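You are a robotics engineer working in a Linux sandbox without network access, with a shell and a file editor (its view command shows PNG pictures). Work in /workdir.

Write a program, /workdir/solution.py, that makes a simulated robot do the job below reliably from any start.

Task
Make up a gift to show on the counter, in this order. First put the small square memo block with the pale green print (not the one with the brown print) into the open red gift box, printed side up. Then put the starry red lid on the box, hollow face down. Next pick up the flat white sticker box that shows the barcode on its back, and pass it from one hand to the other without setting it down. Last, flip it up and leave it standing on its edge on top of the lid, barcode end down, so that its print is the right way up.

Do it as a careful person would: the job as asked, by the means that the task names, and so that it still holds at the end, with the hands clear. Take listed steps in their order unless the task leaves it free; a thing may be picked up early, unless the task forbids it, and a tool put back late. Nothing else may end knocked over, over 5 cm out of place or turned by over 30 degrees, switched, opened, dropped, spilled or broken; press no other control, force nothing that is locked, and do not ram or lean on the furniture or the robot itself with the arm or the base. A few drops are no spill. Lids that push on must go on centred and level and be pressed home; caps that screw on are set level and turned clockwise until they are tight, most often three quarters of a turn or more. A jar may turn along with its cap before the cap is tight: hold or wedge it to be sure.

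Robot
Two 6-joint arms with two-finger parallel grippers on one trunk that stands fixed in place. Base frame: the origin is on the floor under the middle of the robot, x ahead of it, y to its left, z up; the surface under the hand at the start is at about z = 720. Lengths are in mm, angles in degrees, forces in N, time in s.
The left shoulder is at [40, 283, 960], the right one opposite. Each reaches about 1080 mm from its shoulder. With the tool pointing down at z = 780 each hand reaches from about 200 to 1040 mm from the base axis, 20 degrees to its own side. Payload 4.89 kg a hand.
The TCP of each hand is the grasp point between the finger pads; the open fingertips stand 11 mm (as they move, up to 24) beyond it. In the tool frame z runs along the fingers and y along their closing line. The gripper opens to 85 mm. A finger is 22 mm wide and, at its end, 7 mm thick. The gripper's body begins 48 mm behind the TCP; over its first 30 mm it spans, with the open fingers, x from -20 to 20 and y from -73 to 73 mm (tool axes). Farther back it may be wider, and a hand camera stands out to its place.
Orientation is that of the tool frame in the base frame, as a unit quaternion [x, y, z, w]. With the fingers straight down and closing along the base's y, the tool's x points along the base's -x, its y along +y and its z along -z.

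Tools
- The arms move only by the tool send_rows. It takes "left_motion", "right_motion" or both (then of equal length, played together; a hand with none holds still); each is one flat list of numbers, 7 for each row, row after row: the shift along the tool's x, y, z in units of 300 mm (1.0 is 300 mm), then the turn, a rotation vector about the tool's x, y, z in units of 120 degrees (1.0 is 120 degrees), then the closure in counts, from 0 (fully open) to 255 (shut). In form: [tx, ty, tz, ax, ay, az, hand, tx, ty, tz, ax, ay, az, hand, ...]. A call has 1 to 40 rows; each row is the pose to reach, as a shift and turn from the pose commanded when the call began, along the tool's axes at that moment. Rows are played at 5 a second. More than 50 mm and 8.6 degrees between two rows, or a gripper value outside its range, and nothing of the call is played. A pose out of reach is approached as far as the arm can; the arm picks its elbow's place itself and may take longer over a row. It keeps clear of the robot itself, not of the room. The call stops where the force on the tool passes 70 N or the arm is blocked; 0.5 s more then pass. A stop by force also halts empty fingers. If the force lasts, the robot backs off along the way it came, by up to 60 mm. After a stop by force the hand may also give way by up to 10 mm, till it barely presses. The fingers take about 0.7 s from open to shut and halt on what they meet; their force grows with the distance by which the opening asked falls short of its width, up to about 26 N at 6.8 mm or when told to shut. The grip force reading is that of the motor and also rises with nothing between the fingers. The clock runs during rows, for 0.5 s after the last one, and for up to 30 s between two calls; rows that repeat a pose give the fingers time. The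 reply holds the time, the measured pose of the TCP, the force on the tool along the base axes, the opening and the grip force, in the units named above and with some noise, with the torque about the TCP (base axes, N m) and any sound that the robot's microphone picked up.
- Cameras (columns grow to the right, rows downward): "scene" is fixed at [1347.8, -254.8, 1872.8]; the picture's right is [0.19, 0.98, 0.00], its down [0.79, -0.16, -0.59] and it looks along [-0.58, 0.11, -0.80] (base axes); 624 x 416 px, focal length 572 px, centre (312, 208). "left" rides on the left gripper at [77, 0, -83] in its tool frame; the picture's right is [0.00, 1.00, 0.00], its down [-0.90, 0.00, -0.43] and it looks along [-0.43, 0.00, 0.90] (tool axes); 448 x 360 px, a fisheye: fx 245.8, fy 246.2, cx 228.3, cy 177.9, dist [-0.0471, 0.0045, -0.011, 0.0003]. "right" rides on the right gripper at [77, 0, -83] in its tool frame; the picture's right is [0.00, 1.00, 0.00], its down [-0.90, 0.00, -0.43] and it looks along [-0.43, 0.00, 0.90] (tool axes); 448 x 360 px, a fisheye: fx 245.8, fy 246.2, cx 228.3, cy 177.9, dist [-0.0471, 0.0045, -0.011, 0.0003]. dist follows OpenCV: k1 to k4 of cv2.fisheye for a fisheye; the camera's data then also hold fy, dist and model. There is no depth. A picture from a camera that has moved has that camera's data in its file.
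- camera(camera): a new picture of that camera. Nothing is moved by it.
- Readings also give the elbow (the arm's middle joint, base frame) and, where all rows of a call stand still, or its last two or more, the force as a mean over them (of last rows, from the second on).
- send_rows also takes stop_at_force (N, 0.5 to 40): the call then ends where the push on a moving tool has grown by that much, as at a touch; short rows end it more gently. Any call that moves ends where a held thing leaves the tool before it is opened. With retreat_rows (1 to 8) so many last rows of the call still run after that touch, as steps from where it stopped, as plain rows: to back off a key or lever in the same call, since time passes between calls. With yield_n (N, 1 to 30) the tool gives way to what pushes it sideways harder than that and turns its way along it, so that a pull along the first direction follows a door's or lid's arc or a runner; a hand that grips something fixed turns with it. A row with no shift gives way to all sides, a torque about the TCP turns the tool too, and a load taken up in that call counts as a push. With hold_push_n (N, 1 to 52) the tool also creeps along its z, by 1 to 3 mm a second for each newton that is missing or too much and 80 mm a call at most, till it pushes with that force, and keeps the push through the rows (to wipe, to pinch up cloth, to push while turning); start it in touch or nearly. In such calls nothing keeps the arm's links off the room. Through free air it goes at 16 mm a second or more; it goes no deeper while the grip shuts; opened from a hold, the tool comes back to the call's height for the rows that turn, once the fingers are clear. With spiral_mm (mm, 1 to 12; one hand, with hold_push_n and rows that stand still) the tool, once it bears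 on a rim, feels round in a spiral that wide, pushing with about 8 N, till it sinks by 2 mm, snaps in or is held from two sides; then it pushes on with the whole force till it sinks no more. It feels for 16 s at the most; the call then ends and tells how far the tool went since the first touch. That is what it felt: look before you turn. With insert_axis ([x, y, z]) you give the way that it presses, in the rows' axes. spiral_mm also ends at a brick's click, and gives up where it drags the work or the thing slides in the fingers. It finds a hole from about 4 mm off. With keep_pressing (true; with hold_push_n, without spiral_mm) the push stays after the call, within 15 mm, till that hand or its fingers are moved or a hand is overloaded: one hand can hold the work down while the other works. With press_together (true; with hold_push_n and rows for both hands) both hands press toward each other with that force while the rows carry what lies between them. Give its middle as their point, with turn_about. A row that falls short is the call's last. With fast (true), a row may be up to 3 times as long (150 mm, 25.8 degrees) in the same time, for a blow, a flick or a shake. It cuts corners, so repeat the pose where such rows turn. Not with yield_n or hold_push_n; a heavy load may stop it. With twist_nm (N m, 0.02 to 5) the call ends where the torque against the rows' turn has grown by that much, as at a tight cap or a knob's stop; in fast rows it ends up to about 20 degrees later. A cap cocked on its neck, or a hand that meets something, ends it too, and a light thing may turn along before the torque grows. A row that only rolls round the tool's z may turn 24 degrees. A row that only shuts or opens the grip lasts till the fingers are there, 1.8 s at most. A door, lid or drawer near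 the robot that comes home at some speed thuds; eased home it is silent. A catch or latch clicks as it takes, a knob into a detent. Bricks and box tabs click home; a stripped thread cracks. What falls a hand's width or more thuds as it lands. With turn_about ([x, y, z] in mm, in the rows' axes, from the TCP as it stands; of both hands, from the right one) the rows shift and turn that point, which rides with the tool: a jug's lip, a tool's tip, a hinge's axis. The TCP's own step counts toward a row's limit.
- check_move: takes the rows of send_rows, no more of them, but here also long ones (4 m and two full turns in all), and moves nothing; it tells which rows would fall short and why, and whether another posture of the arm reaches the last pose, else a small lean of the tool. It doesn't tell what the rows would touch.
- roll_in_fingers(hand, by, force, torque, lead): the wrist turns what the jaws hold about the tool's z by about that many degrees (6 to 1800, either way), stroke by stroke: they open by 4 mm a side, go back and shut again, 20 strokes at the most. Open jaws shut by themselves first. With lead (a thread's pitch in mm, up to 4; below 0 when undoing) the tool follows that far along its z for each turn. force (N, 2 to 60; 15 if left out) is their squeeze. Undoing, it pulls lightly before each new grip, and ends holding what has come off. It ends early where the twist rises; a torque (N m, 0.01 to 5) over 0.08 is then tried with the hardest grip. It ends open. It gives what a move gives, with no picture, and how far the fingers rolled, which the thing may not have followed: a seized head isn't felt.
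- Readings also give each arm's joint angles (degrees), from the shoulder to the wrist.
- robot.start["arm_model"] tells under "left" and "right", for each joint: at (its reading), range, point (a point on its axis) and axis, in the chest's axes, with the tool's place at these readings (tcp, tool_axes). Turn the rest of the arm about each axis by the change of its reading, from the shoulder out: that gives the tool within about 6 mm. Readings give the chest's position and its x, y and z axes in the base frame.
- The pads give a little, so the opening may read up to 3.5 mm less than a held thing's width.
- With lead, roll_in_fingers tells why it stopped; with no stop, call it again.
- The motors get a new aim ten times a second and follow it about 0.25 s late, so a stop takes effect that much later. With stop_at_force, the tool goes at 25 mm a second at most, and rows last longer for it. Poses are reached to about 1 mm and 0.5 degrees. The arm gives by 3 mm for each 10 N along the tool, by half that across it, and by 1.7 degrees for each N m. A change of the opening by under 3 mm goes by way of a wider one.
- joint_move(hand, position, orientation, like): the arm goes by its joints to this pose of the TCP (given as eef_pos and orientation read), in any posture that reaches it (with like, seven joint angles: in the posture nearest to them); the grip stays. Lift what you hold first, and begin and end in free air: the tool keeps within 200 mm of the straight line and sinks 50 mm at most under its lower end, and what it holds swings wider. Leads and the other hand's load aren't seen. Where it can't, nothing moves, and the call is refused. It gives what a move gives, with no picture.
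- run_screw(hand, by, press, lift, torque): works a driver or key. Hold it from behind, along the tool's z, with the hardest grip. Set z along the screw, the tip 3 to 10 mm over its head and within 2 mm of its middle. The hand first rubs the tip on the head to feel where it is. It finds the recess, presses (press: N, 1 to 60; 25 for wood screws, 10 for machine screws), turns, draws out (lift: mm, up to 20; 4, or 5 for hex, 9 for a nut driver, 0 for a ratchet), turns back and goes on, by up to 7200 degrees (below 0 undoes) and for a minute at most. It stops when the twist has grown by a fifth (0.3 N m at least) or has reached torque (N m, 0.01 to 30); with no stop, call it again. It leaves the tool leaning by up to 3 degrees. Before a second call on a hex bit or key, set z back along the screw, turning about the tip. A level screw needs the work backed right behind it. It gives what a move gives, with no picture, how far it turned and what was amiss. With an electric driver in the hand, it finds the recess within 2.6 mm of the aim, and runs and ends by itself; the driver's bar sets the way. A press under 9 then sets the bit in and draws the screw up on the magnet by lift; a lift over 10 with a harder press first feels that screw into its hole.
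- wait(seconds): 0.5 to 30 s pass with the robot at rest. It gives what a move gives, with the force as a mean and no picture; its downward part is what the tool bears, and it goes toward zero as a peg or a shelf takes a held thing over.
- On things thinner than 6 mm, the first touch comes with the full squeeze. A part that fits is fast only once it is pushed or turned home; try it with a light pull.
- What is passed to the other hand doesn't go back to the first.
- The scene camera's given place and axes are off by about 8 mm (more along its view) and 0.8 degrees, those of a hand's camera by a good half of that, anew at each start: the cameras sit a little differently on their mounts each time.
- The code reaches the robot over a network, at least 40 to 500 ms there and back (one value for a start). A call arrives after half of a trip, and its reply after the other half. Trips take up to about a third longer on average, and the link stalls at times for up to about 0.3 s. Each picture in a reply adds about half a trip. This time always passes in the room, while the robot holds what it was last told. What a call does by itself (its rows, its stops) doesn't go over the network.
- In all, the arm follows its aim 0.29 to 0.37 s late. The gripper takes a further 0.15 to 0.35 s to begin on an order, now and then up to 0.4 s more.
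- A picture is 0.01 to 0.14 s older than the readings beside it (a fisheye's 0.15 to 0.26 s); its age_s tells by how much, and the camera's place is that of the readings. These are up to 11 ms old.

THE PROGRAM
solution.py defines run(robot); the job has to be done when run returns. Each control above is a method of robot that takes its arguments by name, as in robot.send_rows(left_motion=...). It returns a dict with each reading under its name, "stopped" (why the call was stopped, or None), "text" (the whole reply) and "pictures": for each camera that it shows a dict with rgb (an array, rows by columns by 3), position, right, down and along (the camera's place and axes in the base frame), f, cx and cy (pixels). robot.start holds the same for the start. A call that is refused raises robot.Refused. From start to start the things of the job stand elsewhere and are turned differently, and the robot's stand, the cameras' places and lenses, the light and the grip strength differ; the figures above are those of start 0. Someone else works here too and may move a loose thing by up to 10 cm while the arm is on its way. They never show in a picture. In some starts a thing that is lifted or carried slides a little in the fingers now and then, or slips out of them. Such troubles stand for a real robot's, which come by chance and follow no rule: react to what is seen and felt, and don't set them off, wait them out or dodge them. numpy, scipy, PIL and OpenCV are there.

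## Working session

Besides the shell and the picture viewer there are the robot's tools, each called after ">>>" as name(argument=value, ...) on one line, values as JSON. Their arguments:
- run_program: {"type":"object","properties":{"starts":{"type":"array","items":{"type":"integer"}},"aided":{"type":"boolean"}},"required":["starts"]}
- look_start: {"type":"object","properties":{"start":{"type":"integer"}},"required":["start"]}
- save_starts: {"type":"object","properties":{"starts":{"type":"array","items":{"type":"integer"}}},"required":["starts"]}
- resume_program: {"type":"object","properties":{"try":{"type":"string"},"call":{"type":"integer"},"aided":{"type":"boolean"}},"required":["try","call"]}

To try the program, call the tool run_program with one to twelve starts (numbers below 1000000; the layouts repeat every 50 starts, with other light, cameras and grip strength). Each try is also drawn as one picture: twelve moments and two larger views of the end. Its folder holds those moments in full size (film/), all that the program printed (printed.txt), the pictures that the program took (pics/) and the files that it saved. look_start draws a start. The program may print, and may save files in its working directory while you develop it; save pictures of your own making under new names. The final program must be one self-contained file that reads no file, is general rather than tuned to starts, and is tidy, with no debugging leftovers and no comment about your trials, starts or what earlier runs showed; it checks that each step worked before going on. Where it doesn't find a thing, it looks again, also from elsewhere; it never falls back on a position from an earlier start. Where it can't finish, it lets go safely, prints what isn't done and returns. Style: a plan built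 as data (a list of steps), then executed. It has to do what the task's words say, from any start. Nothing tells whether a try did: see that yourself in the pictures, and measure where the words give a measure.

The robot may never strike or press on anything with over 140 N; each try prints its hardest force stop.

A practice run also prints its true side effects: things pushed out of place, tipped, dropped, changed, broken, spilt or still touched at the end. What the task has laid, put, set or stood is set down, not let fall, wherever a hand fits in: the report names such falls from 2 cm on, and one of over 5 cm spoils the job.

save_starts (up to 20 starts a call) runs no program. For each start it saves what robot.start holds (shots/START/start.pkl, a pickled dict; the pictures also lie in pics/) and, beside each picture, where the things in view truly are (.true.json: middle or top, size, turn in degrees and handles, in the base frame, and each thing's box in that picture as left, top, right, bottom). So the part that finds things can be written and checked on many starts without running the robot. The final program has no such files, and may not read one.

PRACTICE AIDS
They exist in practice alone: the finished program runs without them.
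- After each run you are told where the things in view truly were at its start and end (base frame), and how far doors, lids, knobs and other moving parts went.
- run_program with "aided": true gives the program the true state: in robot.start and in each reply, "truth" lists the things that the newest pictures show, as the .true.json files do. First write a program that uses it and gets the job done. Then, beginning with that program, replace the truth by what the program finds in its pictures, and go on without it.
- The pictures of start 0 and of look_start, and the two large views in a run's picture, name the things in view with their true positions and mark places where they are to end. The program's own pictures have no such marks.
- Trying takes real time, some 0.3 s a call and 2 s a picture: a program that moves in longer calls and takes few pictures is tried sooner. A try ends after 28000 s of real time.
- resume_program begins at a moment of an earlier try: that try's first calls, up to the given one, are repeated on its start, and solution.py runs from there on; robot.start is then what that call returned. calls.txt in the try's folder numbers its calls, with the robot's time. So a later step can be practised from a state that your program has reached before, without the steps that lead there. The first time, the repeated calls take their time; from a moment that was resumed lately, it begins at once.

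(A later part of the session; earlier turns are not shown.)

```bash
cd /workdir; cat src/p8_steps.py
```

```text
# ------------------------------------------------------------------------ looking round


def survey(work):
    work.scene = make_out(*work.survey_views())


def scene_is_known(work):
    return work.scene is not None


# ---------------------------------------------------------------------- the memo block


def pick_up_memo(work):
    scene = work.scene
    places = places_in_box(scene)
    faults = scene.snugness(MEMO, places)
    move = easiest([move for hand in HANDS for move in ways_to(scene, memo_holds(hand), places, faults)],
                   "take the memo block")
    if move.kind == "slide":
        return work.slide(move)
    (hand, (grip, _)), = move.holds.way(move.index).items()
    work.park(OTHER[hand])
    work.travel(hand, backed(scene.things[MEMO] @ grip, HOVER), JAW)
    if work.glance(MEMO, [hand]):
        work.arms.move({hand: backed(scene.things[MEMO] @ grip, 35)}, 20)
        work.feel_way({hand: scene.things[MEMO] @ grip})
        work.grasp(hand, MEMO, scene.things[MEMO])
        work.arms.move({hand: shifted(work.arms.tool(hand), RISE * Z)}, 15)
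        work.check_grip(hand)


def pack_memo(work):
    scene, opening = work.scene, SIZE[MEMO][0] + 9
    hand = work.holder(MEMO)
    if hand is None:
        return pick_up_memo(work)
    move = work.best_place(hand, places_in_box(scene), 0.0, opening)
    if move.strain > 3 * AGAIN:
        return work.put_aside(hand)
    work.travel(hand, work.tool_for(hand, shifted(move.target, (RISE + 10) * Z)))
    work.follow_load(hand, [hand])
    if work.glance(BOX, [hand]):
        target = min(places_in_box(scene), key=lambda T: sum(apart(T, move.target)))
        work.arms.move({hand: work.tool_for(hand, shifted(target, RISE * Z))}, 10)
        work.set_down(hand, target, opening)


def memo_is_packed(work):
    """Whether the memo block is seen to lie in the box with its green print up."""
    things = work.scene.things

    def in_box(T):
        return T is not None and distance_to_block(place(T), things[BOX], SIZE[BOX]) < 0

    if MEMO not in work.lost and not in_box(things.get(MEMO)):
        return False
    hand = min(HANDS, key=lambda hand: np.linalg.norm(place(work.arms.tool(hand)) - place(things[BOX])))
    work.go_look(hand, things[BOX])
    views = work.look([hand])
    work.locate(BOX, views)
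    x, y, _ = place(things[BOX])
    if not in_box(search(views, MEMO, (x - 110, x + 110, y - 110, y + 110), {}, COUNTER + WALL)):
        work.lost.add(MEMO)
        return False
    del things[MEMO]
    work.lost.discard(MEMO)
    return True


# ----------------------------------------------------------------------------- the lid

SQUEEZE = {"hold_push_n": 16, "press_together": True}
BEARING = 3.5


def lid_route(scene, holds, start, target):
    """The freest way to carry the lid to just over the target: its strain and its corners."""
    options = []
    for height, nearer in product((RISE, RISE + 25, RISE + 60), (0, 60, 130)):
        first, last = (lying(LID, *place(T)[:2], heading(T), COUNTER + height) for T in (start, target))
        ways = [first, shifted(between(first, last, 0.5), -nearer * X), last]
        route = np.concatenate([between(A, B, np.linspace(0, 1, 10)) for A, B in zip(ways, ways[1:])])
        strain = holds.strain(scene, route)[0] + scene.crowding(moved_balls(route, thing_balls(LID)), [LID])
        jump = max(np.abs(np.diff(joints(hand, route @ grips[0]), axis=0)).max() for hand, grips in holds.grips.items())
        options.append((strain.max() + NEVER * (jump > 45) + (height + nearer - RISE) / 150,
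                        [*ways, shifted(target, 28 * Z)]))
    return min(options, key=lambda option: option[0])


def held_lid(work):
    return between(*(work.load_pose(hand) for hand in HANDS), 0.5)


def lid_is_held(work):
    return apart(*(work.load_pose(hand) for hand in HANDS))[0] < 6


def toward_left_hand(work, lid):
    """The lid's own axis that runs from the right hand to the left."""
    span = (place(work.arms.tool("left")) - place(work.arms.tool("right"))) @ lid[:3, :3]
    return np.round(unit(span * [1, 1, 0]))


def spread_hands(work, lid, by):
    outward = lid[:3, :3] @ toward_left_hand(work, lid) * by
    work.arms.move_off({hand: shifted(work.arms.tool(hand), MIRROR[hand][1] * outward) for hand in HANDS}, 3)


def carry_lid(work, target, mm=4.0):
    """Carries the lid between the hands, a few rows at a time, as long as it stays there."""
    arms = work.arms
    while True:
        lid = held_lid(work)
        seats = {hand: inverse(lid) @ arms.tool(hand) for hand in HANDS}
        distance = max(np.linalg.norm(place(target @ seat) - place(lid @ seat)) for seat in seats.values())
        rows = int(max(distance / mm, apart(lid, target)[1] / 2)) + 2
        path = between(lid, target, np.arange(1, rows + 1) / rows)[:10]
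        arms.play({hand: path @ seat for hand, seat in seats.items()}, **SQUEEZE)
        if not lid_is_held(work):
            raise Trouble("the lid slipped from between the hands")
        if apart(held_lid(work), path[-1])[0] > 8:
            raise Trouble("the lid cannot be carried further")
        if rows <= len(path):
            return


def squeeze_lid(work, way):
    """Takes the lid between the hands; tells whether it was still where it was planned for."""
    arms, things = work.arms, work.scene.things
    for hand in sorted(HANDS, key=lambda hand: np.linalg.norm(place(arms.tool(hand)) - place(things[LID]))):
        work.travel(hand, shifted(things[LID], RISE * Z) @ way[hand][0], way[hand][1])
    if not work.glance(LID, HANDS):
        return False
    lid = things[LID]
    arms.move({hand: shifted(lid, 30 * Z) @ grip for hand, (grip, _) in way.items()}, 15)
    work.feel_way({hand: lid @ grip for hand, (grip, _) in way.items()})
    work.confirm(LID, HANDS)
    spread_hands(work, lid, 0.5 - LID_GAP)
    arms.stay(HANDS, 8, **SQUEEZE)
    felt = [arms.tool(hand) @ inverse(grip) for hand, (grip, _) in way.items()]
    LOG("squeezed", [err(T, lid) for T in felt])
    if abs(apart(*felt)[0] - 2 * LID_GAP) > 6:
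        spread_hands(work, lid, LID_GAP)
        raise Trouble("the lid is not between the hands")
    middle = between(*felt, 0.5)
    for hand in HANDS:
        work.take(hand, LID, lying(LID, *place(middle)[:2], heading(middle)))
    return True


def follow_lid(work):
    """Measures how far the lid has slid sideways between the hands."""
    lid = held_lid(work)
    sideways = np.abs(np.cross(Z, toward_left_hand(work, lid)))
    fit = fit_thing(work.arms.look(HANDS), LID, lid, np.array([*(10 * sideways), 0, 0, 0]), (20, 10, 5, 3))
    LOG("in hand", err(fit.pose, lid), fit)
    if fit.support > 0.5:
        for hand in HANDS:
            work.take(hand, LID, fit.pose)


def load_at(work, T, free):
    """Lowers the lid to T; gives what then bears on it, over the wrench in `free` air."""
    carry_lid(work, T, 1)
    return work.arms.wrench(place(T)) - free


def ease_over_rim(work, seat):
    """Lowers the lid past the box's rim, edging toward the side where it bears on it."""
    depth = SIZE[LID][2] - WALL
    for _ in range(7):
        carry_lid(work, shifted(seat, (depth + 4) * Z), 2)
        free = load_at(work, shifted(seat, (depth + 3) * Z), 0.0)
        load = load_at(work, shifted(seat, (depth - 4) * Z), free)
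        LOG("rim", load.round(1), err(held_lid(work), seat))
        if load[2] < BEARING:
            return seat
        seat = shifted(seat, 1.7 * unit(np.array([-load[4], load[3], 0])))
    raise Trouble("the lid does not go over the rim")


def lay_lid(work, target):
    """Lowers the lid until it bears, and lets go of it."""
    carry_lid(work, shifted(target, 6 * Z), 2)
    free = load_at(work, shifted(target, 5 * Z), 0.0)
    for depth in (1.5, 4.5, 7.5):
        load = load_at(work, shifted(target, -depth * Z), free)
        LOG("lay", load.round(1))
        if load[2] > BEARING:
            break
    else:
        raise Trouble("nothing bears the lid")
    work.loads.clear()
    work.scene.things[LID] = target
    spread_hands(work, target, LID_GAP + 3)
    work.arms.move_off({hand: shifted(work.arms.tool(hand), RISE * Z) for hand in HANDS}, 15)


def bring_lid(work, holds, target):
    for corner in lid_route(work.scene, holds, held_lid(work), target)[1]:
        carry_lid(work, corner)


def seat_lid(work, seat):
    """With the lid held over the box: follows the box if it has moved, and lays the lid on it."""
    follow_lid(work)
    work.notice_moves(work.look(["scene"]))
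    seat = min(seats_on_box(work.scene), key=lambda T: apart(T, seat)[1])
    if apart(shifted(seat, 28 * Z), held_lid(work))[0] > 20:
        raise Trouble("the gift box has been moved")
    lay_lid(work, ease_over_rim(work, seat))
    work.lid_on = True


def measure_box(work):
    views = []
    for hand in sorted(HANDS, key=lambda hand: -apart(work.arms.tool(hand), PARKED[hand])[0]):
        work.park(OTHER[hand])
        work.go_look(hand, work.scene.things[BOX], 260)
        views += work.look([hand])
    if not work.locate(BOX, views):
        work.miss(BOX)


def put_lid_on(work):
    scene = work.scene
    measure_box(work)
    work.park(*HANDS)
    start = scene.things[LID]
    moves = ways_to(scene, lid_holds(), seats_on_box(scene))
    for move in moves:
        if move.kind != "slide" and move.strain < TOO_TIGHT:
            move.strain += lid_route(scene, move.holds[[move.index]], start, move.target)[0] / 2
    move = easiest(moves, "bring the lid to the box")
    if move.kind == "slide":
        return work.slide(move)
    if not squeeze_lid(work, move.holds.way(move.index)):
        return
    holds, start = move.holds[[move.index]], held_lid(work)
    try:
        bring_lid(work, holds, move.target)
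        (seat_lid if move.kind == "put" else lay_lid)(work, move.target)
    except Trouble:
        if work.loads and lid_is_held(work):
            bring_lid(work, holds, start)
            lay_lid(work, start)
        raise


def lid_is_on(work):
    if work.lid_on:
        box = work.scene.things[BOX]
        work.glance(LID, HANDS)
        LOG("lid on", err(work.scene.things[LID], box @ LID_ON_BOX))
    return work.lid_on


def press_lid(work):
    scene, arms, lid = work.scene, work.arms, work.scene.things[LID]
    moves = []
    for hand in HANDS:
        holds = top_holds(LID, hand)
        tools = lid @ holds.grips[hand]
        swing = np.abs(joints(hand, tools) - joints(hand, arms.tool(hand))).max(axis=-1)
        faults = 3 * (1 + tools[:, 2, 2]) + swing / 300
        moves += best_moves(holds.lifting_strain(scene, lid[None]) + faults[:, None], "press", holds, lid[None])
    move = easiest(moves, "press the lid")
    (hand, (grip, opening)), = move.holds.way(move.index).items()
    work.park(OTHER[hand])
    work.travel(hand, backed(lid @ grip, HOVER), opening)
    if work.glance(LID, [hand]):
        goal = scene.things[LID] @ grip
        arms.move({hand: shifted(goal, 30 * Z)}, 20)
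        work.touch_down(hand, goal, 22)
        arms.stay([hand], 8, hold_push_n=12)
        work.lid_home = abs(place(arms.tool(hand))[2] - place(goal)[2] + 1) < 4
        LOG("proud", place(arms.tool(hand))[2] - place(goal)[2])
        arms.move_off({hand: shifted(arms.tool(hand), 20 * Z)}, 8)
        work.withdraw(hand)


def lid_is_home(work):
    return work.lid_home


# --------------------------------------------------------------------- the sticker box


def pinch_strain(scene, holds, poses):
    (hand,) = holds.grips
    return np.maximum(holds.lifting_strain(scene, poses), holds.backed(hand, PINCH_APPROACH).strain(scene, poses))


def standing_faults(scene, holds):
    """For each pinch, the strain of the best way to stand the sticker box on the lid with it."""
    (grips,) = holds.grips.values()
    stands, faults = stands_on_lid(scene)
    along, aside, _ = place(grips).T
    lever = (aside / 60) ** 2 + 2 * (np.maximum(along + 55, 0) / 60) ** 2
    return (pinch_strain(scene, holds, stands) + faults).min(axis=1) + lever


def giving_faults(hand, holds):
    """For each pinch, how much it is in the way of the other hand at the box's top end."""
    along, aside, _ = place(holds.grips[hand]).T
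    slant = holds.grips[hand][:, 1, 2]
    own_side = MIRROR[hand][1]
    return (along < -50) * (np.maximum(42 - own_side * aside, 0) / 30 + np.maximum(own_side * slant + 0.4, 0))


def pick_up_sticker(work):
    """Slides the sticker box till it stands out over the counter's edge, and pinches it there."""
    scene, arms = work.scene, work.arms
    sticker = scene.things[STICKER]
    inside = carried(inverse(scene.edge), place(sticker)[None])[0, 0]
    offsets = np.array([scene.edge[:3, :3] @ [OVER_EDGE - inside, aside, 0] for aside in range(-400, 401, 40)])
    targets, tight = slid(scene, STICKER, offsets)
    moves, onward = [], []
    for hand in [work.receiver] if work.receiver else HANDS:
        holds = sticker_holds(hand)
        faults = (standing_faults(scene, holds) if work.receiver else giving_faults(hand, holds))[:, None]
        if inside < OVER_EDGE + 10:
            moves += best_moves(pinch_strain(scene, holds, sticker[None]) + faults, "pinch", holds, sticker[None])
        onward.append((pinch_strain(scene, holds, targets) + faults).min(axis=0))
    faults = np.min(onward, axis=0) + tight + np.linalg.norm(offsets, axis=1) / 150 + AGAIN
    move = easiest(moves + slides(scene, STICKER, targets, faults), "take the sticker box")
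    if move.kind == "slide":
        return work.slide(move)
    (hand, (grip, opening)), = move.holds.way(move.index).items()
    work.park(OTHER[hand])
    work.travel(hand, backed(sticker @ grip, PINCH_APPROACH), opening)
    work.go_look(OTHER[hand], sticker, 330)
    if work.glance(STICKER, [OTHER[hand]]):
        work.park(OTHER[hand])
        arms.move({hand: backed(scene.things[STICKER] @ grip, PINCH_APPROACH - 10)}, 10)
        work.feel_way({hand: scene.things[STICKER] @ grip})
        work.grasp(hand, STICKER, scene.things[STICKER])
        arms.move({hand: shifted(arms.tool(hand), 50 * Z)}, 10)
        work.check_grip(hand)


def sticker_is_held(work):
    return work.holder(STICKER) is not None


def choose_meeting(work, giver, poses):
    """The best of these poses to pass the sticker box at, and the other hand's pinch."""
    scene, taker = work.scene, OTHER[giver]
    offer = inverse(work.loads[giver][1])
    holds = sticker_holds(taker)
    faults = standing_faults(scene, holds) + strain_of(room_between(
        moved_balls(holds.grips[taker], gripper_balls(PINCH_OPENING)), moved_balls(offer, gripper_balls(PINCH_OPENING))))
    usable = np.argsort(faults)[:50]
    pairs = Holds.of(STICKER, [{giver: (offer, PINCH_OPENING), **holds.way(index)} for index in usable])
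    own = scene.crowding(moved_balls(poses, thing_balls(STICKER))) + (place(poses)[:, 2] - COUNTER) / 200
    reach = strain_of(joint_room(joints(taker, poses @ pairs.grips[taker][:, None])) / 25) + faults[usable, None]
    near = np.argsort(own + scene.strain(giver, poses @ offer, PINCH_OPENING) + reach.min(axis=0))[:100]
    poses, own = poses[near], own[near]
    stages = [pairs, *(pairs.backed(hand, PINCH_APPROACH) for hand in HANDS)]
    table = np.max([stage.strain(scene, poses) for stage in stages], axis=0) + reach[:, near] + own
    return easiest(best_moves(table, "pass", pairs, poses), "pass the sticker box")


def pass_sticker(work):
    scene, arms = work.scene, work.arms
    if not sticker_is_held(work):
        return pick_up_sticker(work)
    giver = work.holder(STICKER)
    taker = OTHER[giver]
    poses = np.array([scene.edge @ pose([x, y, z], turn(Z, yaw)) for x, y, z, yaw in product(
        (60, 120, 180, 240), range(-200, 201, 50), (120, 160, 210), range(0, 360, 15))])
    work.park(taker)
    work.travel(giver, work.tool_for(giver, choose_meeting(work, giver, poses).target))
    work.go_look(taker, work.load_pose(giver), 330)
    if not work.follow_load(giver, [taker]):
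        raise Trouble("the sticker box is not seen in the hand")
    move = choose_meeting(work, giver, work.load_pose(giver)[None])
    grip, opening = move.holds.way(move.index)[taker]
    work.travel(taker, backed(move.target @ grip, PINCH_APPROACH), opening)
    work.check_grip(giver)
    work.feel_way({taker: move.target @ grip})
    work.grasp(taker, STICKER, work.load_pose(giver))
    work.receiver = taker
    del work.loads[giver]
    arms.grip(giver, opening)
    arms.move_off({giver: backed(arms.tool(giver), PINCH_APPROACH)}, 12)


def sticker_is_passed(work):
    return work.receiver is not None


def stand_sticker(work):
    scene = work.scene
    if not sticker_is_held(work):
        return pick_up_sticker(work)
    hand = work.holder(STICKER)
    other = OTHER[hand]
    work.park(other)
    target = easiest([work.best_place(hand, *stands_on_lid(scene), PINCH_OPENING)], "stand the sticker box").target
    work.travel(hand, work.tool_for(hand, shifted(target, 45 * Z)))
    work.go_look(other, target, 340)
    if work.glance(LID, [other]):
        seen = work.follow_load(hand, [other])
        LOG("upright seen", seen, err(work.load_pose(hand), shifted(target, 45 * Z)))
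        work.arms.move({hand: work.tool_for(hand, shifted(target, 35 * Z))}, 8, 3)
        work.set_down(hand, target, PINCH_OPENING)


def sticker_stands(work):
    things = work.scene.things
    if STICKER not in things or things[STICKER][2, 0] > -0.9:
        return False
    work.park(work.receiver)
    views = work.look(CAMERAS)
    fit = fit_thing(views, STICKER, things[STICKER], np.array([3, 10, 10, 5, 1, 3.0]))
    LOG("stands", err(fit.pose, things[STICKER]), fit, [judge([v], STICKER, fit.pose) for v in views])
    return fit.sure


# ---------------------------------------------------------------------------- the plan


def clear_hands(work):
    """Sets down whatever is still held, and takes the hands away."""
    for hand in list(work.loads):
        work.put_aside(hand)
    work.park(*HANDS)


def hands_are_clear(work):
    return all(apart(work.arms.tool(hand), PARKED[hand])[0] < 20 for hand in HANDS)


@dataclass
class Step:
    """`act` is gone through, `goes` times at most, until `done` holds."""

    title: str
    act: Callable
    done: Callable
    goes: int


PLAN = [
    Step("find the things on the counter", survey, scene_is_known, 3),
    Step("put the memo block into the gift box", pack_memo, memo_is_packed, 14),
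    Step("put the lid on the gift box", put_lid_on, lid_is_on, 10),
    Step("press the lid home", press_lid, lid_is_home, 4),
    Step("pick up the sticker box", pick_up_sticker, sticker_is_held, 10),
    Step("pass the sticker box to the other hand", pass_sticker, sticker_is_passed, 10),
    Step("stand the sticker box on the lid", stand_sticker, sticker_stands, 10),
    Step("take the hands away", clear_hands, hands_are_clear, 4),
]


def carry_out(step, work, troubles):
    troubled = False
    for _ in range(step.goes):
        try:
            if troubled and work.scene:
                work.recover()
                if step.done(work):
                    return True
            troubled = False
            if work.scene:
                work.find_lost()
            step.act(work)
            if step.done(work):
                return True
        except troubles as trouble:
            print(f"{step.title}: {trouble}")
            troubled = True
    return False


def run(robot):
    work, troubles = Worker(robot), (Trouble, robot.Refused)
    for index, step in enumerate(PLAN):
        if not carry_out(step, work, troubles):
            if work.scene:
                work.lost.clear()
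                carry_out(PLAN[-1], work, troubles)
            print("Not done:", "; ".join(step.title for step in PLAN[index:-1] or PLAN[-1:]))
            return
        for spots in work.scene.shunned.values():
            spots.clear()
    print("The gift is made up.")
```

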